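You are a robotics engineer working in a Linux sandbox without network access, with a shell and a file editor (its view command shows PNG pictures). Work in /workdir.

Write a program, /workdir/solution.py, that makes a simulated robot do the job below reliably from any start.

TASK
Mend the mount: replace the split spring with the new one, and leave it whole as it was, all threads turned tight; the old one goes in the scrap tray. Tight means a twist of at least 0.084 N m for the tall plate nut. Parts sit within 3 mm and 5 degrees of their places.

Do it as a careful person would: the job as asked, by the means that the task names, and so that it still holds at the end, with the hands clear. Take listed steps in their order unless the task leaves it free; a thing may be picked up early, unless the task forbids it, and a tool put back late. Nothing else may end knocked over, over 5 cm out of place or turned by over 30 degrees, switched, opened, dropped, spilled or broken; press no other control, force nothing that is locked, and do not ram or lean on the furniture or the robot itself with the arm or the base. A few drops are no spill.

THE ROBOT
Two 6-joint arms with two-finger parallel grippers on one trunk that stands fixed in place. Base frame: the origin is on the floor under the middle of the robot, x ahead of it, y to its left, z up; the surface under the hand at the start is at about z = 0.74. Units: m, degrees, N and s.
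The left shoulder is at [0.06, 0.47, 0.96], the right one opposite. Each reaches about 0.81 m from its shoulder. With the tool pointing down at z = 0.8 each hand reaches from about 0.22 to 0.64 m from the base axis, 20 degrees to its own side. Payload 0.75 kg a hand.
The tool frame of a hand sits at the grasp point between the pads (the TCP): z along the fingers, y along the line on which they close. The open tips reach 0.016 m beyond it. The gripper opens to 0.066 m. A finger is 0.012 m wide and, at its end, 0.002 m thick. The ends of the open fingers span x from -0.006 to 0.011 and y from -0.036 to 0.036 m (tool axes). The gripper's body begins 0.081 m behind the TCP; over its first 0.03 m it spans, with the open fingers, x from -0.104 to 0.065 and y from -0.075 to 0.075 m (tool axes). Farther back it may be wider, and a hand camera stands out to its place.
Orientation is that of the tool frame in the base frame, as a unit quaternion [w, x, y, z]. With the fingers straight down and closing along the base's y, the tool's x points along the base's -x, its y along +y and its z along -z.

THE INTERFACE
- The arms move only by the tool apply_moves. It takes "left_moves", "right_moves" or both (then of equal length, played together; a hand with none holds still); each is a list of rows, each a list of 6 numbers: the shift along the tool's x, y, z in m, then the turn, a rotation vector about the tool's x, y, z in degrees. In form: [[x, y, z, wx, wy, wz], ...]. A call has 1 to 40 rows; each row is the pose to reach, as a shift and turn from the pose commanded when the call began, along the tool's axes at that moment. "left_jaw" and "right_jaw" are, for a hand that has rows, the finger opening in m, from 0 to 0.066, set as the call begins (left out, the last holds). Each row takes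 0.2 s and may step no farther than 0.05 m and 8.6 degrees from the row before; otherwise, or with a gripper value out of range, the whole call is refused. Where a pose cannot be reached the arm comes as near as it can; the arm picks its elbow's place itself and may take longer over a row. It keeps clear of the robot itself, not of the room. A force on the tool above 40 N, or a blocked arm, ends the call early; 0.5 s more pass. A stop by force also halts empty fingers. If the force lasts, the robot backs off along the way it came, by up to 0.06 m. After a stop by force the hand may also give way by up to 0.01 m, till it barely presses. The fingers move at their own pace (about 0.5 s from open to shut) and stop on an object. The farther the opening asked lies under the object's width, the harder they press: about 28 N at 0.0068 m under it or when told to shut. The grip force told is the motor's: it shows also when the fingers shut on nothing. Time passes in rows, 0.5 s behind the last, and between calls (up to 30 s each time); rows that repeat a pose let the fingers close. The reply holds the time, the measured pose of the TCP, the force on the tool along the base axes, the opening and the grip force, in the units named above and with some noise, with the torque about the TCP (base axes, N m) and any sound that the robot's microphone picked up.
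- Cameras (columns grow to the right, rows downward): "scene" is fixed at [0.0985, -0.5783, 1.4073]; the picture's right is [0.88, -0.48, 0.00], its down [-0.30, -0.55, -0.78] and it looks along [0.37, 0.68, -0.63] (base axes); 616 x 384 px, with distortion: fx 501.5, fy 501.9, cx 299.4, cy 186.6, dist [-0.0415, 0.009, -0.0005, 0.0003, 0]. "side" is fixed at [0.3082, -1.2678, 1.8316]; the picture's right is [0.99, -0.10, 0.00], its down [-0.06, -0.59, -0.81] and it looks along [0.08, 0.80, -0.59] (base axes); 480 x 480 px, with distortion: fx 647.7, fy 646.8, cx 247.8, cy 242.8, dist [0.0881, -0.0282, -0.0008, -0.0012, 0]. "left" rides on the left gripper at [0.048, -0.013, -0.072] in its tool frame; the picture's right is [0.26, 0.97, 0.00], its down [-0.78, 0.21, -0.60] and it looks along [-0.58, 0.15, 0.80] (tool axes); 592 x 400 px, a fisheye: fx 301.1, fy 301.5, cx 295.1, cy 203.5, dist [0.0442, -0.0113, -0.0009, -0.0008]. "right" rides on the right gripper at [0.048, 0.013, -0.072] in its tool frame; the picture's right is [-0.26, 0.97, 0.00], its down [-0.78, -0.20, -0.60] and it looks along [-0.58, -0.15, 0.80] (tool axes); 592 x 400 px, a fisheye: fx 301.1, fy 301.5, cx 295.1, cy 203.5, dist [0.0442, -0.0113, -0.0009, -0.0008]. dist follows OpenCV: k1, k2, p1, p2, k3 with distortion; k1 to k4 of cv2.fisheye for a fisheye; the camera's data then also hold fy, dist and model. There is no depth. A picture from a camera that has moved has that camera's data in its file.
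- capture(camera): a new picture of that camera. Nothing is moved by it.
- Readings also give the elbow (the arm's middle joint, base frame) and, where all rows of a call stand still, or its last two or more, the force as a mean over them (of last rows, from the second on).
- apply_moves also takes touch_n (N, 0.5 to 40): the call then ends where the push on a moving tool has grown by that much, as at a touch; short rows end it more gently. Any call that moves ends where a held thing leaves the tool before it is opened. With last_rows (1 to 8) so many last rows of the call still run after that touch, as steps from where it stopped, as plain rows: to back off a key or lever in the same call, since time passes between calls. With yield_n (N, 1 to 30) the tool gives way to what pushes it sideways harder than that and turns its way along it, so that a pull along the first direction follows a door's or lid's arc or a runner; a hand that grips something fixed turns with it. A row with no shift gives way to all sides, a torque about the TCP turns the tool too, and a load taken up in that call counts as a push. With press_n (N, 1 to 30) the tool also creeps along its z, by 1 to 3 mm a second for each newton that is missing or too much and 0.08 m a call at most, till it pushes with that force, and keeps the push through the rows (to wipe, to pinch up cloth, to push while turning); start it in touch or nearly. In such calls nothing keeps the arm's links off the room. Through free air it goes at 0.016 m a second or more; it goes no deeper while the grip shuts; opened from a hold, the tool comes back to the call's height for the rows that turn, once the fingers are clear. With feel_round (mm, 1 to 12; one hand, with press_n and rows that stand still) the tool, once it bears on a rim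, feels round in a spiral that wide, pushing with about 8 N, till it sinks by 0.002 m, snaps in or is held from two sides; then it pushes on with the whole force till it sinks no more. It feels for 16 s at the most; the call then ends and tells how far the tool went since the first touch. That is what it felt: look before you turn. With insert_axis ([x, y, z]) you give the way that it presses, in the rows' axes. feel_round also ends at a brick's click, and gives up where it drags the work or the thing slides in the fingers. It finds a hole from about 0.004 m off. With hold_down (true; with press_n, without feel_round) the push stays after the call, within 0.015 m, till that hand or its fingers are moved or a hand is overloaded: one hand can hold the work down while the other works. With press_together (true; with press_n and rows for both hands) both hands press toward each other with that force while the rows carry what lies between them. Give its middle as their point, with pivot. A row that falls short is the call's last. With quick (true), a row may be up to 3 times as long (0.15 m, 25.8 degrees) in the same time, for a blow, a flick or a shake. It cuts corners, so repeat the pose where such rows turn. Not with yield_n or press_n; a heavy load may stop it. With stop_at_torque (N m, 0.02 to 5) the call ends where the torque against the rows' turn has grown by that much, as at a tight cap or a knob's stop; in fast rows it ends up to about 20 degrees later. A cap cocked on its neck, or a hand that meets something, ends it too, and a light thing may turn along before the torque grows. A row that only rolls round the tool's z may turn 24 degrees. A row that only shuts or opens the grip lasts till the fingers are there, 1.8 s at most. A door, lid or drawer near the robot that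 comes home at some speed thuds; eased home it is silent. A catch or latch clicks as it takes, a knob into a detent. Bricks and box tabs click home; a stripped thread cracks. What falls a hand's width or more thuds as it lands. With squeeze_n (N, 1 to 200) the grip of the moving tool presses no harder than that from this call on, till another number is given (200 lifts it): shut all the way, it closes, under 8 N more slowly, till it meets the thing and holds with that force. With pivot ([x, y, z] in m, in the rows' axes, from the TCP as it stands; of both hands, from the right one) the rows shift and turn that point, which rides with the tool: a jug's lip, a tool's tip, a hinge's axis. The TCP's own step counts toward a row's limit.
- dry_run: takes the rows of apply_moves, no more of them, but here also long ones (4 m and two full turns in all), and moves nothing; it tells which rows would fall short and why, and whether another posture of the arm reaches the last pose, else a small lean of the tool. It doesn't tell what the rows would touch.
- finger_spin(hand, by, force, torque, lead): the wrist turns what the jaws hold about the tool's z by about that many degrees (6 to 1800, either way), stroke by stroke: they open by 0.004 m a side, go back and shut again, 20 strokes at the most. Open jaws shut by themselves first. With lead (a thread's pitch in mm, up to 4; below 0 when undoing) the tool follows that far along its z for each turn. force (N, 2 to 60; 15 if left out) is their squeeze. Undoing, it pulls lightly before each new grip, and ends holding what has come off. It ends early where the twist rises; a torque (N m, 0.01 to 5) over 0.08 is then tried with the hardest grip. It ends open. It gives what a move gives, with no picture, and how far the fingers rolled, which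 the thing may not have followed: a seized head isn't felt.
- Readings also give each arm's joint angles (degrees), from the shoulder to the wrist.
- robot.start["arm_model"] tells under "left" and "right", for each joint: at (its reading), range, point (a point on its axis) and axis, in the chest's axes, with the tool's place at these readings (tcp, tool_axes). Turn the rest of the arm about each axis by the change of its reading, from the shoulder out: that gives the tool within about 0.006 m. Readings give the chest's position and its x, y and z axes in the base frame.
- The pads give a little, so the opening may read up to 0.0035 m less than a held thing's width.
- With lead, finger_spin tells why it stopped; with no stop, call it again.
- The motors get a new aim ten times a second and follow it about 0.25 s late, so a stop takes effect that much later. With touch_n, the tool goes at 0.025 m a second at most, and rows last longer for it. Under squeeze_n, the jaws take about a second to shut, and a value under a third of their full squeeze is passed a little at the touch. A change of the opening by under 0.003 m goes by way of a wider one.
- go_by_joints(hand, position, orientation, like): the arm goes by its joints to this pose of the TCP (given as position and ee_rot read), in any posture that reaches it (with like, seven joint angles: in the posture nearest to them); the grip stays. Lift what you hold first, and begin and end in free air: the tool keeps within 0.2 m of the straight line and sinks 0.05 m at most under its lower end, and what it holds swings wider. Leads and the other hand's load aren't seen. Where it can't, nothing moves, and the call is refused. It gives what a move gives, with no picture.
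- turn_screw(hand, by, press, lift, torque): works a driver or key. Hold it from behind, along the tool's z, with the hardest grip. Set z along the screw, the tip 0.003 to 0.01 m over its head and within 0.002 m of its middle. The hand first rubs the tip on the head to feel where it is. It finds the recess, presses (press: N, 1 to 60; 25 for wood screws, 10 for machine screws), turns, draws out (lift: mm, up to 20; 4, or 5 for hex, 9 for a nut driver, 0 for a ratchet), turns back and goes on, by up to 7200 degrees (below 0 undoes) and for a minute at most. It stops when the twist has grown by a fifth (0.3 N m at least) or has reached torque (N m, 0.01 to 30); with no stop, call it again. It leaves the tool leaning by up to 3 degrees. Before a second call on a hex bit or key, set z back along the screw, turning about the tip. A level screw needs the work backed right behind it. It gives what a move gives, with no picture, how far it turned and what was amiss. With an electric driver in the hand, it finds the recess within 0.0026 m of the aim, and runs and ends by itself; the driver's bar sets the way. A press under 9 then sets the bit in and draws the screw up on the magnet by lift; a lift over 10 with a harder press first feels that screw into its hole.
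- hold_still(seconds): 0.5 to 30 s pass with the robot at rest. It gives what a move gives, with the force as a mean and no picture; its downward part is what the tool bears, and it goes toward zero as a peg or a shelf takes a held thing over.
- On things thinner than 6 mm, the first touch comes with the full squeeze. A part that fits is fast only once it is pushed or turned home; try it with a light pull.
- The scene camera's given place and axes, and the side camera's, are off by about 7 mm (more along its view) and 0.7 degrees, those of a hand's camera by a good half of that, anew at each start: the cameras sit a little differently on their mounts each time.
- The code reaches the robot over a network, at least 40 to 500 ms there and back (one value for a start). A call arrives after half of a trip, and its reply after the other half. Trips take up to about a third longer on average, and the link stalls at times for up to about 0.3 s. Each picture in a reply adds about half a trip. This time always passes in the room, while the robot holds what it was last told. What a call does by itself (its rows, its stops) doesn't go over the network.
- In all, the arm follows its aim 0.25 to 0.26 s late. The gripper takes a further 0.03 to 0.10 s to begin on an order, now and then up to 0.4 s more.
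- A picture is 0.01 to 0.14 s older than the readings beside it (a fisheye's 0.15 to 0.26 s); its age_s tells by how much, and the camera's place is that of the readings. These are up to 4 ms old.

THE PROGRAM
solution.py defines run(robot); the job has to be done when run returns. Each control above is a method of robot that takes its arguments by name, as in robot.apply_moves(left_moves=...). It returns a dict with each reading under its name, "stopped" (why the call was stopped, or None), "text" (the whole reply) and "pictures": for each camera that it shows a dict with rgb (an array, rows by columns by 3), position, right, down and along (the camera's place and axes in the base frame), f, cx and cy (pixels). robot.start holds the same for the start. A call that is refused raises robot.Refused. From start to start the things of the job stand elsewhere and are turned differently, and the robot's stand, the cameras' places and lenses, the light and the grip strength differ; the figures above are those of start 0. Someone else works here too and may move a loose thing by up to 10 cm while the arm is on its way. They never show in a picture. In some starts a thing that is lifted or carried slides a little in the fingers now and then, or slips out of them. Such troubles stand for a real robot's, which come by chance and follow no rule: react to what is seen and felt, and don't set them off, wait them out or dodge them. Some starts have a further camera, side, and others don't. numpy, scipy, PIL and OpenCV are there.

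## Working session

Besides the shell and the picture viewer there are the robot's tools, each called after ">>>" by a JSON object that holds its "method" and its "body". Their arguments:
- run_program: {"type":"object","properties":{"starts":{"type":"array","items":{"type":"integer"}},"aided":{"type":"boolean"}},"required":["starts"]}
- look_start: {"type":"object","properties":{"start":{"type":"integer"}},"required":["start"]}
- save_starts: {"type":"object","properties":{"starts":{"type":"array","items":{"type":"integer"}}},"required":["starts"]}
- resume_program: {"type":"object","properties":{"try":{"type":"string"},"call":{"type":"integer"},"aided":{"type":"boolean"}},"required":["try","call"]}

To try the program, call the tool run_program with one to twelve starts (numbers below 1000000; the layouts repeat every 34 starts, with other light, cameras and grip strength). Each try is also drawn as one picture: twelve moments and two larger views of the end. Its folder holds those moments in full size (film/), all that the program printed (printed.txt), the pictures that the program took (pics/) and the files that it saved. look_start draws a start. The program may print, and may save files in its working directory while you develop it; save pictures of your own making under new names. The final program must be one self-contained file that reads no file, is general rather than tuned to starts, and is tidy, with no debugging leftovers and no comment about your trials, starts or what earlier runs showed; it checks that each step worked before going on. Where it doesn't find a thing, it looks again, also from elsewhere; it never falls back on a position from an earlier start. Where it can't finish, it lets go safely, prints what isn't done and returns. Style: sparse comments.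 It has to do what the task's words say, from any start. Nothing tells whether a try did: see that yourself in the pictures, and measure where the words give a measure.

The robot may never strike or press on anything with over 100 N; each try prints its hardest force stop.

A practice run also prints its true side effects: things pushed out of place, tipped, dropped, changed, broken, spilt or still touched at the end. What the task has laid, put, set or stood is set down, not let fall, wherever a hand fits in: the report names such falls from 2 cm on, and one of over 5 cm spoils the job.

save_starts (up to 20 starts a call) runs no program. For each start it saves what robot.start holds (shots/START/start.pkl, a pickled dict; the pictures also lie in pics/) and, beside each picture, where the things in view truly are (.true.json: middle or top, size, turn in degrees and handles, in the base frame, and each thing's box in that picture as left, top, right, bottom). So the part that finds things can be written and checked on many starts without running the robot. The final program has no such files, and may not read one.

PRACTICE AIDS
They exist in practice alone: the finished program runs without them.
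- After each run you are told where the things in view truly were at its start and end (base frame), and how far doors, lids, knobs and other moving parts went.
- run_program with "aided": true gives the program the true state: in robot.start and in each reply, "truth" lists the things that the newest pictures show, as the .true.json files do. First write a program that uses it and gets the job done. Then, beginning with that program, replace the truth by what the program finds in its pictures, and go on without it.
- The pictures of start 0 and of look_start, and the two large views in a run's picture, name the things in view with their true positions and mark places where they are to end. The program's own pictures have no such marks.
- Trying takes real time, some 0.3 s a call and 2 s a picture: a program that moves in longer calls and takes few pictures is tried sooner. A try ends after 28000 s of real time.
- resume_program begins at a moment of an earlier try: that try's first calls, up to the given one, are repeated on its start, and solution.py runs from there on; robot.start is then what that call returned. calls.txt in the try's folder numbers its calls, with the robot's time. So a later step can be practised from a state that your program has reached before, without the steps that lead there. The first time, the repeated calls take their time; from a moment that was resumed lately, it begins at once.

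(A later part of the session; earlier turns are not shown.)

```bash
cd /workdir && sed -n 420,770p src/e_job.py
```

```text
            if span < 60:
                cost = self.hindrance(arm, over(0), opening, body) + abs(shift) + abs(lean) / 3 + span / 3
                choices.append((cost + self.random.uniform(0, 10), arm, turn, shift, lean, span, opening))
        cost, arm, turn, shift, lean, span, opening = min(choices, key=lambda c: c[0])
        if cost > 200:
            raise Trouble(f'there is no room to grip the {body.name}')
        self.travel(arm, over(30), jaw=66)
        self.look(arm)
        arm.move(over(30), pace=15, jaw=opening)
        self.look(arm)
        arm.move(over(14), pace=5)
        arm.settle(over(14), 1.5, 3)
        if arm.touch_down(over(3), 2):
            arm.relax(0.7)
        arm.jaws(0, 3)
        if abs(arm.opening + 1 - span) > 2.5:
            arm.jaws(opening, 2)
            arm.move(over(30), pace=8)
            return self.recover(body)
        arm.held, arm.grip = body, inv(arm.tool) @ body.pose
        self.lift(arm)
        place = self.parking(arm, body, arm.tool[:2, 3])
        tools = [place @ hold(turn + half, shift, np.clip(lean, -25, 25)) for half in (0, 180)]
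        tool = min(tools, key=lambda t: self.hindrance(arm, t, opening, body))
        self.travel(arm, tool)
        arm.move(raised(tool, 45), pace=15)
        self.lower(arm)
        self.let_go(arm, LOOSE, 0)
        self.spot(arm, body)

    def lower(self, arm):
        """Go straight down till the held part bears on what lies under it."""
        underside = carry(arm.tool @ arm.grip, arm.held.footprint())
        arm.touch_down(raised(arm.tool, (self.ground(underside, arm.held) - underside[:, 2]).max() + 6), 30)

    def lift(self, arm):
        """Draw the held part straight up, easing it where it binds."""
        start = arm.tool
        for _ in range(12):
            height = arm.tool[2, 3] - start[2, 3]
            if height > 24:
                return self.rise(arm)
            arm.move(raised(start, height + (-3 if arm.bearing < -13 else 10)), pace=4)
        raise Trouble(f'the {arm.held.name} is stuck')

    def set_down(self, arm, place):
        body = arm.held
        place = self.placing(arm, body, place, inv(arm.grip))[1]
        self.travel(arm, place @ inv(arm.grip))
        self.look(arm)
        arm.move(raised(place @ inv(arm.grip), 15), pace=15)
        self.look(arm)
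        if not arm.touch_down(raised(place @ inv(arm.grip), 2), 22):
            raise Trouble(f'the {body.name} met nothing to lie on')
        self.let_go(arm, LOOSE, place[2, 3])
        self.spot(arm, body)

    def parking(self, arm, body, near):
        """The free place on the board within the arm's reach that is nearest to that point."""
        others = [b for b in self.nuts + self.plates if b is not body and self.parts[b] is LOOSE]
        places = [self.board.pose @ flat(x, y, 0, yaw) for x in range(-140, 171, 5) for y in range(-330, 331, 10)
                  for yaw in ((0,) if body.name == 'nut' else (90, 0))]
        for place in sorted(places, key=lambda p: norm(p[:2, 3] - near)):
            if (arm.stretch(place @ grasp(body, 0)) < REACH
                    and all(norm(place[:2, 3] - b.pose[:2, 3]) > (body.size[0] + b.size[0]) / 2 + 20 for b in others)
                    and self.ground(carry(place, body.footprint((2, 2))), body).min() > -1
                    and not self.crowded(body, place)):
                return place
        raise Trouble(f'there is no room for the {body.name}')

    def fetch(self, body, goal):
        """Lift a part with an arm that can take it to the goal, by way of the board's front if need be."""
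        for _ in range(3):
            arm = self.pick(body, goal)
            self.lift(arm)
            hold = inv(arm.grip)
            there = self.placing(arm, body, goal, hold)[1] @ hold
            if arm.stretch(there) < REACH + 20 and (body.name == 'nut' or abs(arm.roll_for(there)) < ROLL_END):
                return arm
            self.set_down(arm, self.parking(arm, body, (-110, np.clip(arm.tool[1, 3], -60, 60))))
        raise Trouble(f'the {body.name} cannot be brought to its place')

    def put_aside(self, body):
        arm = min(self.arms, key=lambda a: a.stretch(body.pose @ grasp(body, 0)))
        near = (-110, np.copysign(30 if body.name == 'nut' else 140, arm.points[1, 1]))
        arm = self.unscrew(body) if self.parts[body] is ON_STUD else self.pick(body, self.parking(arm, body, near), [arm])
        self.lift(arm)
        self.set_down(arm, self.parking(arm, body, near))

    def scrap(self, spring):
        inside = flat(0, 0, TRAY_FLOOR, 90)
        for _ in range(4):
            self.search(self.tray)
            arm = self.fetch(spring, self.tray.pose @ inside)
            self.travel(arm, self.tray.pose @ inside @ inv(arm.grip))
            if not self.in_place(arm, self.tray):
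                self.search(self.tray)
            self.set_down(arm, self.tray.pose @ inside)
            if not self.in_place(arm, spring):
                self.recover(spring)
            if self.parts[spring] is LOOSE and norm(gap(spring.pose, self.tray.pose @ inside)[:3]) < 30:
                return
        raise Trouble('the split spring keeps missing the tray')

    def slide_mount(self, spring, shift):
        """Slide the whole mount by its spring, with the arm that works most in line; lifting eases the friction."""
        place = spring.pose
        arm = max(self.arms, key=lambda a: abs(shift[:2] @ a.shoulder) / norm(a.shoulder))
        self.pick(spring, pose(shift) @ place, [arm])
        arm.held, start = None, arm.tool
        for _ in range(4):
            arm.move(raised(pose(shift) @ start, 9 if shift[0] > 0 else 4), pace=2)
            if norm(arm.tool[:2, 3] - start[:2, 3] - shift[:2]) < 5:
                break
        arm.relax()
        back = levelled(start @ arm.grip, 0) @ inv(levelled(arm.tool @ arm.grip, 0))
        arm.held = spring
        self.let_go(arm, ON_STUDS, RAIL_TOP)
        spring.pose = place
        self.mount_moved(back)
        self.spot(arm, spring)

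    def draw_near(self):
        """Slide the mount, if need be, till an upright hand reaches every nut with ease."""
        def stretch(shift):
            return max(min(arm.stretch(pose(shift) @ nut.pose @ grasp(nut, 0)) for arm in self.arms) for nut in self.nuts)

        for _ in range(2):
            if stretch(np.zeros(3)) > REACH + 12:
                shifts = np.mgrid[-42:1:3, -42:43:3, 0:1].reshape(3, -1).T.astype(float)
                self.slide_mount(self.old, min(shifts, key=lambda s: norm(s) + 5 * max(0, stretch(s) - REACH)))

    def slide_back(self):
        for _ in range(2):
            if norm(self.board.pose[:2, 3]) > 12:
                self.slide_mount(self.new, self.board.pose[:3, 3])

    # ---- nuts

    def round_nut(self, nut, roll):
        """Bring the open fingers round a nut on its stud, with the wrist rolled about that far."""
        for _ in range(4):
            arm = min(self.arms, key=lambda a: a.stretch(nut.pose @ grasp(nut, 0)))
            hold = min((grasp(nut, a) for a in range(0, 360, 60)), key=lambda h: abs(arm.roll_for(nut.pose @ h) - roll))
            if self.reach_for(arm, nut, hold):
                return arm
        raise Trouble('a nut was not seen on its stud')

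    def regrip(self, arm, nut, angle, turned):
        """Open, roll by a whole number of flats and centre on the nut, which is turned so far from tight."""
        def roll_cost(target):
            turn = yaw_of(inv(arm.tool) @ target)
            return abs(turn) + 100 * (abs(arm.q[5] + turn) > ROLL_LIMIT)

        room = max(0.0, ROLL_END - np.sign(angle) * arm.command[5])
        arm.roll(np.sign(angle) * min(abs(angle), room // 60 * 60), jaw=clearance(nut))
        nut.pose = flat(*nut.pose[:2, 3], nut_height(turned), yaw_of(arm.tool))
        self.look(arm)
        arm.settle(min((nut.pose @ grasp(nut, a) for a in (120, 180, 240)), key=roll_cost), 1.7, 2, 4)

    def stroke(self, arm, angle):
        """Grip the nut and turn it. Returns how far it went."""
        before = arm.q[5]
        arm.roll(angle, jaw=0)
        return abs(arm.q[5] - before) if arm.opening > 10 else 0.0

    def comes_away(self, arm):
        """Pull lightly at what the fingers hold."""
        command, taken, start = arm.command, arm.taken, arm.tool
        for _ in range(4):
            arm.move(at_height(start, arm.tool[2, 3] + 4))
            if arm.bearing < -10.5:
                break
            if arm.tool[2, 3] > start[2, 3] + 3.5:
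                return True
        arm.send([command])
        arm.taken = taken
        return False

    def unscrew(self, nut):
        """Turn a nut off its stud. Returns the arm, which holds it."""
        turned = PART_WAY if nut.pose[2, 3] > SEAT + 4 else 0.0
        arm = self.round_nut(nut, 135)
        self.regrip(arm, nut, 0, turned)
        turned += self.stroke(arm, -ROLL_END - arm.command[5])
        for _ in range(16):
            flats = round((THREAD + 150 - turned) / 60)
            self.regrip(arm, nut, 60 * ((flats - 1) % 5 + 1) if flats > 2 else 240, turned)
            went = self.stroke(arm, -ROLL_END - arm.command[5])
            turned += went
            if went and turned > THREAD - 60:
                nut.pose = flat(*nut.pose[:2, 3], nut_height(turned), yaw_of(arm.tool))
                self.take_over(arm, nut)
                if self.comes_away(arm):
                    return arm
                arm.held, self.parts[nut] = None, ON_STUD
        raise Trouble('a nut did not come off')

    def start_nut(self, nut, stud):
        """Set a nut on its stud and turn it till the thread has taken. Returns the arm."""
        for _ in range(4):
            arm = self.fetch(nut, flat(*stud, STUD_TOP))
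            self.travel(arm, flat(*stud, STUD_TOP, yaw_of(arm.tool @ arm.grip)) @ inv(arm.grip))
            for _ in range(3):
                arm.roll(-ROLL_END - arm.command[5])
                top = flat(*stud, STUD_TOP, yaw_of(arm.tool @ arm.grip))
                if not self.present(arm, top) or abs(arm.grip[0, 3]) > 3.5:
                    break
                if arm.touch_down(raised(top @ inv(arm.grip), -1), 3):
                    self.look(arm)
                    if norm(nut.pose[:2, 3] - stud) < 2:
                        arm.roll(2 * ROLL_END, pace=15)
                        if not self.comes_away(arm):
                            arm.held, self.parts[nut], nut.pose = None, ON_STUD, top
                            return arm
                arm.move(raised(arm.tool, 12), pace=4)
            self.rise(arm)
            self.set_down(arm, self.parking(arm, nut, (-110, stud[1])))
        raise Trouble('a nut did not take')

    def tighten(self, arm):
        """Turn on by small steps till the wrist trails or the nut prises the fingers apart. False if the stroke ends first."""
        snug = arm.opening
        while arm.command[5] < ROLL_END - 3 and 10 < snug < 13.3:
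            lag, snug = arm.command[5] - arm.q[5], min(snug, arm.opening)
            if (lag > TIGHT_LAG and arm.twist > TIGHT_TWIST) or arm.opening > snug + 0.7:
                return True
            arm.roll(min(np.clip(11 * (TIGHT_LAG + 0.25 - lag), 3, 14), ROLL_END - arm.command[5]))
        return False

    def screw_on(self, nut, stud):
        """Run a nut down till it stalls on the plate; a stall without a clear twist must be felt twice."""
        if self.parts[nut] is ON_STUD:
            arm, turned = self.round_nut(nut, -135), PART_WAY
        else:
            arm, turned = self.start_nut(nut, stud), THREAD - 2 * ROLL_END
        stalls = 0
        for _ in range(16):
            self.regrip(arm, nut, -300, turned)
            turned -= self.stroke(arm, np.clip(turned - 25, 0, ROLL_END - arm.command[5]))
            if turned < 60 and self.tighten(arm):
                stalls += 1
                if stalls > 1 or arm.twist > TIGHT_TWIST:
                    self.regrip(arm, nut, 0, 0)
                    if nut.pose[2, 3] < SEAT + 1:
                        nut.pose = at_height(nut.pose, SEAT)
                        arm.move(raised(arm.tool, 25), pace=8)
                        return
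        raise Trouble('a nut did not seat')

    # ---- onto the studs

    def present(self, arm, top):
        """Hold a part just over the place where it meets the studs. False if it does not show in the hand."""
        for _ in range(3):
            arm.move(raised(top @ inv(arm.grip), 14), pace=6)
            if self.mount in self.look(arm)[1]:
                break
            self.relocate(arm)
            self.travel(arm, top @ inv(arm.grip))
        arm.move(raised(top @ inv(arm.grip), 5), pace=6)
        _, seen = self.look(arm)
        arm.settle(raised(top @ inv(arm.grip), 5), 0.6, 3)
        return arm.held in seen

    def ease_over(self, arm, top):
        """Lower a sheet onto the studs, and shift it till they enter its holes."""
        if arm.touch_down(raised(top @ inv(arm.grip), -1), 4):
            self.look(arm)
            for _ in range(4):
                if (arm.tool @ arm.grip)[2, 3] > STUD_TOP - 4:
                    arm.move(at_height(top @ inv(arm.grip), arm.tool[2, 3] - (arm.bearing < 6)), pace=2)
        return (arm.tool @ arm.grip)[2, 3] < STUD_TOP - 4

    def put_on(self, body, seat):
        top = at_height(seat, STUD_TOP)
        for _ in range(3):
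            arm = self.fetch(body, seat)
            self.travel(arm, top @ inv(arm.grip))
            self.look(arm)
            for _ in range(5):
                if self.present(arm, top) and self.ease_over(arm, top):
                    arm.touch_down(at_height(seat @ inv(arm.grip), arm.tool[2, 3] - 3), 30)
                    self.look(arm)
                    if body.pose[2, 3] < seat[2, 3] + 4 and norm(gap(body.pose, seat)[3:]) < 6:
                        self.let_go(arm, ON_STUDS, seat[2, 3])
                        body.pose = seat
                        return
            self.lift(arm)
            self.set_down(arm, self.parking(arm, body, (-110, seat[1, 3])))
        raise Trouble(f'the {body.name} did not go over the studs')

    # ---- the whole

    def persist(self, step, body, *details):
        """Do a step with a part, and take the part up again whenever it slips away."""
        for _ in range(5):
            try:
                return step(body, *details)
            except Dropped as trouble:
                print(trouble)
                for arm in self.arms:
                    if arm.held:
                        body.pose, arm.held = levelled(arm.tool @ arm.grip, 0), None
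                    self.rise(arm)
                self.recover(body)
        raise Trouble(f'the {body.name} keeps slipping away')

    def steps(self):
        steps = [('finding the mount', self.get_bearings), ('bringing it within reach', self.draw_near)]
        steps += [(f'taking off a {body.name}', self.persist, self.put_aside, body) for body in self.nuts + self.plates]
        steps += [('scrapping the split spring', self.persist, self.scrap, self.old),
                  ('fitting the new spring', self.persist, self.put_on, self.new, self.old.pose)]
        steps += [('fitting a plate', self.persist, self.put_on, plate, plate.pose) for plate in self.plates]
        steps += [('screwing on a nut', self.persist, self.screw_on, nut, stud) for nut, stud in zip(self.nuts, STUDS)]
        return steps + [('sliding the mount back', self.slide_back)]

    def withdraw(self):
        """Put down whatever is held, and take both hands clear."""
        def park(arm):
            self.lift(arm)
            self.set_down(arm, self.parking(arm, arm.held, arm.tool[:2, 3]))

        def release(arm):
            arm.held = None
            if arm.reply[arm.side + '_gripper_force'] > 5:
                arm.jaws(min(66, arm.opening + 12), 2)

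        for action in (park, self.lower, release, self.rest):
            for arm in [arm for arm in self.arms if arm.held or action in (release, self.rest)]:
                try:
                    action(arm)
                except (Trouble, self.robot.Refused) as trouble:
                    print(f'While withdrawing: {trouble}.')


def run(robot):
    job = Job(robot)
    steps = job.steps()
    try:
        while steps:
            _, step, *details = steps[0]
            step(*details)
            steps.pop(0)
    except (Trouble, robot.Refused) as trouble:
        print(f'Stopped: {trouble}. Not done: {"; ".join(step[0] for step in steps)}.')
    job.withdraw()
```

```bash
cd /workdir && cat src/a_geometry.py src/b_model.py src/d_arm.py
```

```text
"""Replace the split spring of the rocker mount.

Lengths are in mm and angles in degrees; poses are 4 x 4 matrices. The world frame is that
of the mount: origin on the board under the middle of the spring, y along the spring, z up.
"""
from itertools import islice, product

import cv2
import numpy as np
from scipy.spatial.transform import Rotation

UP = np.array([0.0, 0.0, 1.0])
DOWN = np.diag([-1.0, 1.0, -1.0])


class Trouble(Exception):
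    """A step could not be done."""


class Dropped(Trouble):
    """The part in hand has left the fingers."""


# ---------------------------------------------------------------- geometry

def rot(vector):
    return Rotation.from_rotvec(np.asarray(vector, float), degrees=True).as_matrix()


def rotvec(matrix):
    return Rotation.from_matrix(matrix).as_rotvec(degrees=True)


def pose(position=(0, 0, 0), rotation=np.eye(3)):
    T = np.eye(4)
    T[:3, :3], T[:3, 3] = rotation, position
    return T


def flat(x, y, z, yaw=0.0):
    return pose((x, y, z), rot(UP * yaw))


def inv(T):
    return pose(-T[:3, :3].T @ T[:3, 3], T[:3, :3].T)


def carry(T, points):
    return np.asarray(points, float) @ T[:3, :3].T + T[:3, 3]


def nudged(T, step):
    """T shifted by step[:3] and turned about its own origin by step[3:], in the outer axes."""
    step = np.asarray(step, float)
    return pose(T[:3, 3] + step[:3], rot(step[3:]) @ T[:3, :3])


def raised(T, height):
    return pose(T[:3, 3] + UP * height, T[:3, :3])


def at_height(T, z):
    return raised(T, z - T[2, 3])


def levelled(T, z):
    return flat(T[0, 3], T[1, 3], z, yaw_of(T))


def gap(A, B):
    """The step that nudges A onto B."""
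    return np.r_[B[:3, 3] - A[:3, 3], rotvec(B[:3, :3] @ A[:3, :3].T)]


def yaw_of(T):
    return np.degrees(np.arctan2(T[1, 0], T[0, 0]))


def wrap(angle, period=360.0):
    return (angle + period / 2) % period - period / 2


def norm(v):
    return np.linalg.norm(v, axis=-1)


# ---------------------------------------------------------------- what the things look like

COLOURS = dict(green=(112, 146, 122), wood=(186, 146, 98), rail=(88, 70, 68), steel=(135, 137, 140),
               brass=(140, 118, 45), black=(38, 38, 46), red=(190, 45, 35), bore=(58, 50, 16), hole=(56, 62, 58))
TABLE, TRAY_FLOOR, REST_TOP, BASE_TOP, RAIL_TOP, STUD_TOP = -11.0, 4.0, 9.0, 16.6, 46.0, 66.0
SHEET, NUT_HEIGHT, PITCH = 6.0, 11.0, 1.25
STUDS = [(x, y) for y in (-46.0, 46.0) for x in (-20.0, 20.0)]
PLATE_HOLES, SPRING_HOLES = [(-20, 0), (20, 0)], [(y, x) for x, y in STUDS]


def shades(rgb):
    """Brightness and two colour contrasts, on a log scale so that the light matters little."""
    r, g, b = np.moveaxis(np.log(np.asarray(rgb, np.float32) + 15), -1, 0)
    return np.stack([(r + g + b) * 0.117, (r - g) * 1.8, ((r + g) / 2 - b) * 1.1], -1)


def box(half_x, half_y, x=0.0, y=0.0):
    return np.array([[-1, -1], [1, -1], [1, 1], [-1, 1]]) * [half_x, half_y] + np.array([x, y], float)


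def polygon(sides, radius, x=0.0, y=0.0):
    a = np.arange(sides) * 2 * np.pi / sides
    return np.c_[np.cos(a), np.sin(a)] * radius + [x, y]


def points_on(edges, spacing):
    """Points about so far apart along these edges, and the edges' directions there."""
    points, tangents = [], []
    for a, b in edges:
        n = max(1, int(norm(b - a) / spacing))
        points.append(a + (b - a) * (np.arange(n)[:, None] + 0.5) / n)
        tangents.append(np.tile((b - a) / norm(b - a), (n, 1)))
    return np.vstack(points), np.vstack(tangents)


class Prism:
    """An upright convex prism, with points sampled along its (rounded) edges."""

    def __init__(self, stuff, outline, bottom, top, rounding=0.0, spacing=3.0):
        self.stuff, self.shade, self.rounding = stuff, shades(COLOURS[stuff]), rounding
        side = np.roll(outline, -1, 0) - outline
        out = np.c_[side[:, 1], -side[:, 0]] / norm(side)[:, None]
        self.faces = np.vstack([np.c_[out, np.zeros(len(out))], UP, -UP])
        self.offsets = np.r_[(out * outline).sum(1), top, -bottom]
        mitre = out + np.roll(out, 1, 0)
        corners = outline - rounding * mitre / (mitre * out).sum(1)[:, None]
        levels = (top - rounding, bottom) if top - bottom > 1 else (top,)
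        self.edges = [(np.r_[a, z], np.r_[b, z]) for z in levels for a, b in zip(corners, np.roll(corners, -1, 0))]
        if len(corners) <= 6 and len(levels) > 1:
            self.edges += [(np.r_[a, levels[0]], np.r_[a, bottom]) for a in corners]
        self.points, self.tangents = points_on(self.edges, spacing)

    def hit(self, origin, rays):
        """The distance along each ray to the prism; infinite where it misses."""
        slope = rays @ self.faces.T
        t = (self.offsets - self.faces @ origin) / np.where(abs(slope) < 1e-9, 1e-9, slope)
        enter, leave = np.where(slope < 0, t, 0).max(1), np.where(slope >= 0, t, np.inf).min(1)
        return np.where((enter < leave) & (enter > 0), enter, np.inf)

    def top_over(self, points):
        """The prism's height at these points; minus infinity beside it."""
        inside = (points @ self.faces[:-2].T < self.offsets[:-2]).all(-1)
        return np.where(inside, self.offsets[-2], -np.inf)


class Body:
    """A rigid thing. Its origin is the middle of its underside; a gripper closes along its y."""

    def __init__(self, name, prisms, place=np.eye(4), size=None, period=180.0):
        self.name, self.prisms, self.stuff, self.pose = name, prisms, prisms[0].stuff, place
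        self.size, self.period = np.array(size, float), period

    def footprint(self, margins=(0, 0)):
        """A grid of points over its underside, widened by the margins."""
        x, y = np.meshgrid(*[np.linspace(-half, half, int(half / 3) + 2) for half in self.size[:2] / 2 + margins])
        return np.c_[x.ravel(), y.ravel(), np.zeros(x.size)]


def make_mount():
    prisms = [Prism('wood', box(84.5, 109.3), 0, BASE_TOP),
              Prism('rail', box(79.8, 15.8, 0, -46), BASE_TOP, RAIL_TOP, 1.0),
              Prism('rail', box(61.8, 12.8, 0, 46), BASE_TOP, RAIL_TOP, 1.0),
              Prism('rail', box(17.7, 17, 0, 75), BASE_TOP, 36.4, 1.0)]
    prisms += [Prism('steel', polygon(6, 5.4, s * x, y), RAIL_TOP, RAIL_TOP + 4, 0, 2)
               for x, y in ((68, -46), (53, 46)) for s in (-1, 1)]
    prisms += [Prism('steel', polygon(12, 4, x, y), RAIL_TOP, STUD_TOP - 1) for x, y in STUDS]
    return Body('mount', prisms, size=(170, 220, BASE_TOP), period=360.0)


def make_board():
    prisms = [Prism('green', box(170, 370, 15, 0), TABLE, 0, 0, 1e3),
              Prism('steel', box(240, 450, 50, 0), TABLE - 20, TABLE, 0, 1e3)]
    prisms += [Prism('wood', box(3.5, 44.5, x, -240), 0, REST_TOP, 0, 1e3) for x in (-29, -1, 81, 109)]
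    return Body('board', prisms)


def make_sheet(name, stuff, length, width, place):
    # The sides of bright steel mirror what is around them, so only its top has an outline.
    prisms = [Prism(stuff, box(length / 2, width / 2), SHEET - 0.1 if stuff == 'steel' else 0, SHEET, 0, 2.5)]
    if name == 'plate':
        prisms += [Prism('hole', polygon(24, 4.9, *hole), SHEET, SHEET + 0.05) for hole in PLATE_HOLES]
    return Body(name, prisms, place, (length, width, SHEET))


def make_nut(place):
    prisms = [Prism('brass', polygon(6, 7.5), 0, NUT_HEIGHT, 0.3, 1.2),
              Prism('bore', polygon(20, 4.2), NUT_HEIGHT, NUT_HEIGHT + 0.05)]
    return Body('nut', prisms, place, (15, 13, NUT_HEIGHT), 60.0)


def make_tray(place):
    prisms = [Prism('red', box(70, 80), 0, TRAY_FLOOR, 0, 1e3)]
    for s in (-1, 1):
        prisms += [Prism('red', wall, 6, 28, 1) for wall in (box(3, 82, 72 * s, 0), box(72, 3, 0, 82 * s))]
    return Body('tray', prisms, place, (150, 170, 28))


# A finger in the tool frame, with y counted outward from its pad: convex pieces and sharp edges.
FINGER_PIECES = [
    [(-2.5, 0, 16.3), (8.6, 0, 16.3), (8.6, 2.4, 16.3), (-2.5, 2.4, 16.3),
     (19.5, 0, -39), (19.5, 25, -39), (-22, 5, -39), (-22, 25, -39)],
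    [(19.5, 0, -39), (23, 20, -41), (23, 120, -41), (-40, 10, -70), (-40, 120, -70), (-20, 5, -36), (-20, 120, -36),
     (24, 0, -62), (26, 120, -62)]]
FINGER_EDGES = [((8.85, 3.15, 14), (14.61, 14.8, -14), 24), ((-2.07, 0.35, 14), (-17.99, 4.74, -30), 30),
                ((4.5, 0.22, 16.24), (-2.5, 0.22, 15.94), 10)]
TIP = 16.1


def hand_points(opening):
    """Points round the open fingers, from just over their tips, and on the gripper's body."""
    fingers = [(x, side * (opening / 2 + y), TIP - h) for h in (3.5, 8, 15, 25, 40) for side in (-1, 1)
               for x in (-4 - 0.36 * h, 3, 10 + 0.2 * h) for y in (-1, 1.5 + 0.2 * h, 4 + 0.42 * h)]
    return fingers + list(product((-104, -50, 0, 65), (-75, 0, 75), [-81]))


# ---------------------------------------------------------------- one arm

JOINTS = [0, 1, 3, 4, 5, 6]
PLAY = np.array([0.33, 1.7, 0.5, 0.3, 0.3, 0.3])      # what a joint's command gains before it overcomes friction
JITTER = np.array([0.03, 0.05, 0.1, 0.1, 0.1, 0.1])
SAG = np.array([0.0, 1.2, 0.5, 0.0, 0.0, 0.0])
ROLL_LIMIT = 170.0
STRETCH = 620.0                                        # shoulder to wrist: no target may lie farther


class Compass:
    """The turn from the base frame to the world, from places of the hands that were both read and seen."""

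    def __init__(self):
        self.pairs, self.heading = [], np.eye(3)

    def add(self, reading, tool):
        if all(norm(tool[:2, 3] - seen[:2]) > 30 for _, seen in self.pairs):
            self.pairs.append((reading[:3, 3], tool[:3, 3]))
        read, seen = (np.array(side) @ [1, 1j, 0] for side in zip(*self.pairs))
        turn = np.vdot(read - read.mean(), seen - seen.mean()) + 1000 * np.exp(1j * np.radians(yaw_of(tool @ inv(reading))))
        self.heading = rot(UP * np.degrees(np.angle(turn)))

    def shift_world(self, T):
        self.pairs, self.heading = [(read, carry(T, seen)) for read, seen in self.pairs], T[:3, :3] @ self.heading


class Arm:
    """Moves a hand to poses in the world, allowing for friction and for the errors of its readings."""

    def __init__(self, robot, side, compass):
        self.robot, self.side, self.compass = robot, side, compass
        model, chest = robot.start['arm_model'][side], np.array(robot.start['chest position'])
        self.zero = np.array(model['at'])[JOINTS]
        self.points = (np.array(model['point'])[JOINTS] + chest) * 1e3
        self.axes = np.array(model['axis'])[JOINTS]
        self.axes /= norm(self.axes)[:, None]
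        self.first = pose((np.array(model['tcp']) + chest) * 1e3,
                          Rotation.from_matrix(np.transpose(model['tool_axes'])).as_matrix())
        self.signs = np.r_[np.ones(5), np.sign(self.axes[5] @ self.first[:3, 2])]
        self.axes, self.zero = self.axes * self.signs[:, None], self.zero * self.signs
        self.hand_length = norm(self.first[:3, 3] - self.points[4])
        self.note(robot.start)
        self.command, self.taken = self.q - SAG, PLAY / 2
        self.eye, self.held, self.grip = None, None, None
        self.anchor = (np.eye(4), np.eye(4))

    def forward(self, q):
        """The tool's pose by the readings at these joint angles, and its rates per degree."""
        T, points, axes = np.eye(4), [], []
        for point, axis, angle in zip(self.points, self.axes, q - self.zero):
            points.append(carry(T, point))
            axes.append(T[:3, :3] @ axis)
            R = rot(axis * angle)
            T = T @ pose(point - R @ point, R)
        T = T @ self.first
        return T, np.hstack([np.radians(np.cross(axes, T[:3, 3] - points)), axes]).T

    def solve(self, target, q):
        weight = np.array([1, 1, 1, 0.7, 0.7, 0.7])
        for _ in range(20):
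            T, J = self.forward(q)
            A, error = J * weight[:, None], gap(T, target) * weight
            step = np.linalg.solve(A.T @ A + 1e-4 * np.eye(6), A.T @ error)
            if q[2] + step[2] < 16:
                step = np.linalg.lstsq(A * [1, 1, 0, 1, 1, 1], error, rcond=None)[0]
                step[2] = 16 - q[2]
            q = q + step * min(1.0, 15 / (abs(step).max() + 1e-9))
            if abs(step).max() < 0.005:
                break
        return q

    def note(self, reply):
        """Take in the readings of a reply."""
        self.reply = reply
        w, x, y, z = reply[self.side + '_ee_rot']
        self.reading = pose(np.array(reply[self.side + '_position']) * 1e3, Rotation.from_quat([x, y, z, w]).as_matrix())
        self.opening = reply[self.side + '_gripper_width'] * 1e3
        self.bearing, self.twist = reply[self.side + '_force'][2], reply[self.side + '_ft_torque'][2]
        q = np.array(reply[self.side + '_joint angles'])[JOINTS] * self.signs
        T, J = self.forward(q)
        weight = 1 / np.array([0.1, 0.1, 0.1, 0.06, 0.06, 0.06])
        A = J * weight[:, None]
        self.q = q + np.linalg.solve(A.T @ A + np.eye(6) / 0.05 ** 2, A.T @ (gap(T, self.reading) * weight))

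    def to_world(self, T):
        read, seen = self.anchor
        place = seen[:3, 3] + self.compass.heading @ (T[:3, 3] - read[:3, 3])
        return pose(place, seen[:3, :3] @ read[:3, :3].T @ T[:3, :3])

    def to_reading(self, T):
        read, seen = self.anchor
        place = read[:3, 3] + self.compass.heading.T @ (T[:3, 3] - seen[:3, 3])
        return pose(place, read[:3, :3] @ seen[:3, :3].T @ T[:3, :3])

    @property
    def tool(self):
        return self.to_world(self.reading)

    @property
    def shoulder(self):
        return self.to_world(pose(self.points[1]))[:2, 3]

    def seen_at(self, tool, by_mount=True):
        """Tie the readings to the pose that a picture has shown."""
        self.anchor = (self.reading, tool)
        if by_mount:
            self.compass.add(self.reading, tool)

    def shift_world(self, T):
        self.anchor = (self.anchor[0], T @ self.anchor[1])

    def stretch(self, tool):
        """How far the wrist would be from the shoulder."""
        return norm(carry(self.to_reading(tool), (0, 0, -self.hand_length)) - self.points[1])

    def rows_between(self, a, b):
        """The commands that lead from a to b in steps that a row may take."""
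        way = gap(self.forward(a)[0], self.forward(b)[0])
        n = max(norm(way[:3]) / 47, norm(way[3:]) / (8.2 if (a != b)[:5].any() else 23.5))
        return np.linspace(a, b, int(n) + 2)[1:]

    def send(self, commands, jaw=None, **options):
        """Play joint commands, a row each. Returns why the arm stopped, if it did."""
        if jaw is not None:
            options[self.side + '_jaw'] = jaw / 1e3
        commands = [np.r_[c[:5], np.clip(c[5], -ROLL_LIMIT, ROLL_LIMIT)] for c in commands]
        commands = [c for a, b in zip([self.command, *commands], commands) for c in self.rows_between(a, b)]
        for k in range(0, len(commands), 40):
            origin = inv(self.forward(self.command)[0])
            steps = [origin @ self.forward(c)[0] for c in commands[k:k + 40]]
            rows = [np.r_[T[:3, 3] / 1e3, rotvec(T[:3, :3])].tolist() for T in steps]
            self.note(self.robot.apply_moves(**{self.side + '_moves': rows}, **options))
            for c in commands[k:k + 40]:
                self.command, self.taken = c, np.clip(self.taken + c - self.command, 0, PLAY)
            stopped = self.reply['stopped']
            if 'out of reach' in self.reply['text']:
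                stopped = 'out of reach'
            if stopped:
                if 'measured' in stopped or stopped == 'out of reach':
                    self.command = self.q
                else:
                    self.command = min(commands, key=lambda c: norm(c + SAG - self.q))
                    self.command = np.r_[self.command[:5], self.q[5]]
                self.taken = np.clip(self.command - self.q + SAG + PLAY / 2, 0, PLAY)
            if self.held and jaw is None and self.opening < self.held.size[1] - 4:
                raise Dropped(f'the {self.held.name} slipped out of the fingers')
            if stopped:
                return stopped

    def relax(self, share=1.0):
        """Take the strain out of the joints, or that share of it."""
        self.send([self.command + share * (self.q - SAG - self.command)] * 2)
        self.taken = self.taken + share * (PLAY / 2 - self.taken)

    def move(self, target, pace=25.0, **options):
        """Go to the target along a straight line, by pace mm a row."""
        if self.stretch(target) > STRETCH:
            raise Trouble(f'the {self.side} hand cannot reach that far')
        start, q, taken, commands = self.tool, self.q, self.taken, []
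        base = self.command - self.q - self.taken
        turn = self.roll_for(target) - q[5]
        if abs(turn) < 90:
            turn = 0.0
        way = gap(start, target @ flat(0, 0, 0, -turn))
        n = int(max(norm(way[:3]) / pace, (norm(way[3:]) + abs(turn)) / 6)) + 1
        for k in range(1, n + 1):
            aim = self.solve(self.to_reading(nudged(start, way * k / n) @ flat(0, 0, 0, turn * k / n)), q)
            q, taken = aim, np.clip(taken + 6 * (aim - q), 0, PLAY)
            commands.append(base + q + taken)
        return self.send(commands, **options)

    def trim(self, target, **options):
        """One small step to the target, by those joints that will follow it most surely."""
        weight = np.array([1, 1, 0.6, 0.3, 0.3, 0.5])
        A = self.forward(self.q)[1] * weight[:, None]
        error = gap(self.reading, self.to_reading(target)) * weight
        choices = []
        for used in np.ndindex(*[2] * 6):
            step = np.linalg.lstsq(A * used, error, rcond=None)[0] * used
            play = np.where(step > 0, PLAY - self.taken, -self.taken) * used
            doubt = norm(A.T) * (JITTER * used + 0.25 * abs(play) + 0.05 * abs(step))
            choices.append((norm(A @ step - error) ** 2 + norm(doubt) ** 2, step, play))
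        _, step, play = min(choices, key=lambda c: c[0])
        n = int(max(norm(error[:3]) / 4, norm(step) / 5)) + 1
        before, taken = self.q, self.taken
        stopped = self.send([self.command + 0.9 * play + step * (k + 1) / n for k in range(n)], **options)
        went = self.q - before
        self.taken = np.where(abs(went) > 0.08, (went > 0) * PLAY, np.clip(taken + 0.9 * play + step, 0, PLAY))
        return stopped

    def settle(self, target, across=0.7, height=1.3, tries=6):
        """Trim till the tool lies that near to the target."""
        for _ in range(tries):
            error = gap(self.tool, target)
            if norm(error[:2]) < across and abs(error[2]) < height and norm(error[3:]) < 3:
                return True
            self.trim(target)
        return False

    def touch_down(self, target, lowest=10.0):
        """Go down to the target, and on till the tool bears on something. False if it never does."""
        free = np.clip(self.bearing, -2, 3)
        self.move(target, pace=3)
        while self.bearing < free + 5 and not self.reply['stopped']:
            if self.tool[2, 3] < target[2, 3] - lowest:
                return False
            self.move(at_height(target, self.tool[2, 3] - 3), pace=3)
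        return True

    def roll_for(self, target):
        """The last joint's angle at this pose."""
        turn = yaw_of(inv(self.tool) @ target)
        return wrap(self.solve(self.to_reading(target), self.q + np.eye(6)[5] * turn)[5])

    def resync(self):
        """Make the commanded pose known again; the hand must be in free air."""
        T = self.forward(self.command)[0]
        x, y, z, w = Rotation.from_matrix(T[:3, :3]).as_quat()
        self.note(self.robot.go_by_joints(hand=self.side, position=(T[:3, 3] / 1e3).tolist(), orientation=[w, x, y, z],
                                          like=self.reply[self.side + '_joint angles']))
        self.taken = np.clip(self.command - self.q + SAG + PLAY / 2, 0, PLAY)

    def roll(self, angle, pace=23.0, **options):
        """Set the fingers, then turn the last joint alone; clockwise from above is positive."""
        n = int(np.ceil(abs(angle) / pace))
        return self.send([self.command + np.eye(6)[5] * a for a in np.linspace(0, angle, n + 1)], **options)

    def jaws(self, opening, rows=1, **options):
        self.send([self.command] * rows, jaw=opening, **options)

    def view(self):
        picture = self.robot.capture(camera=self.side)['pictures'][self.side]
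        return View(picture, self.tool, self.eye, self.opening)
```

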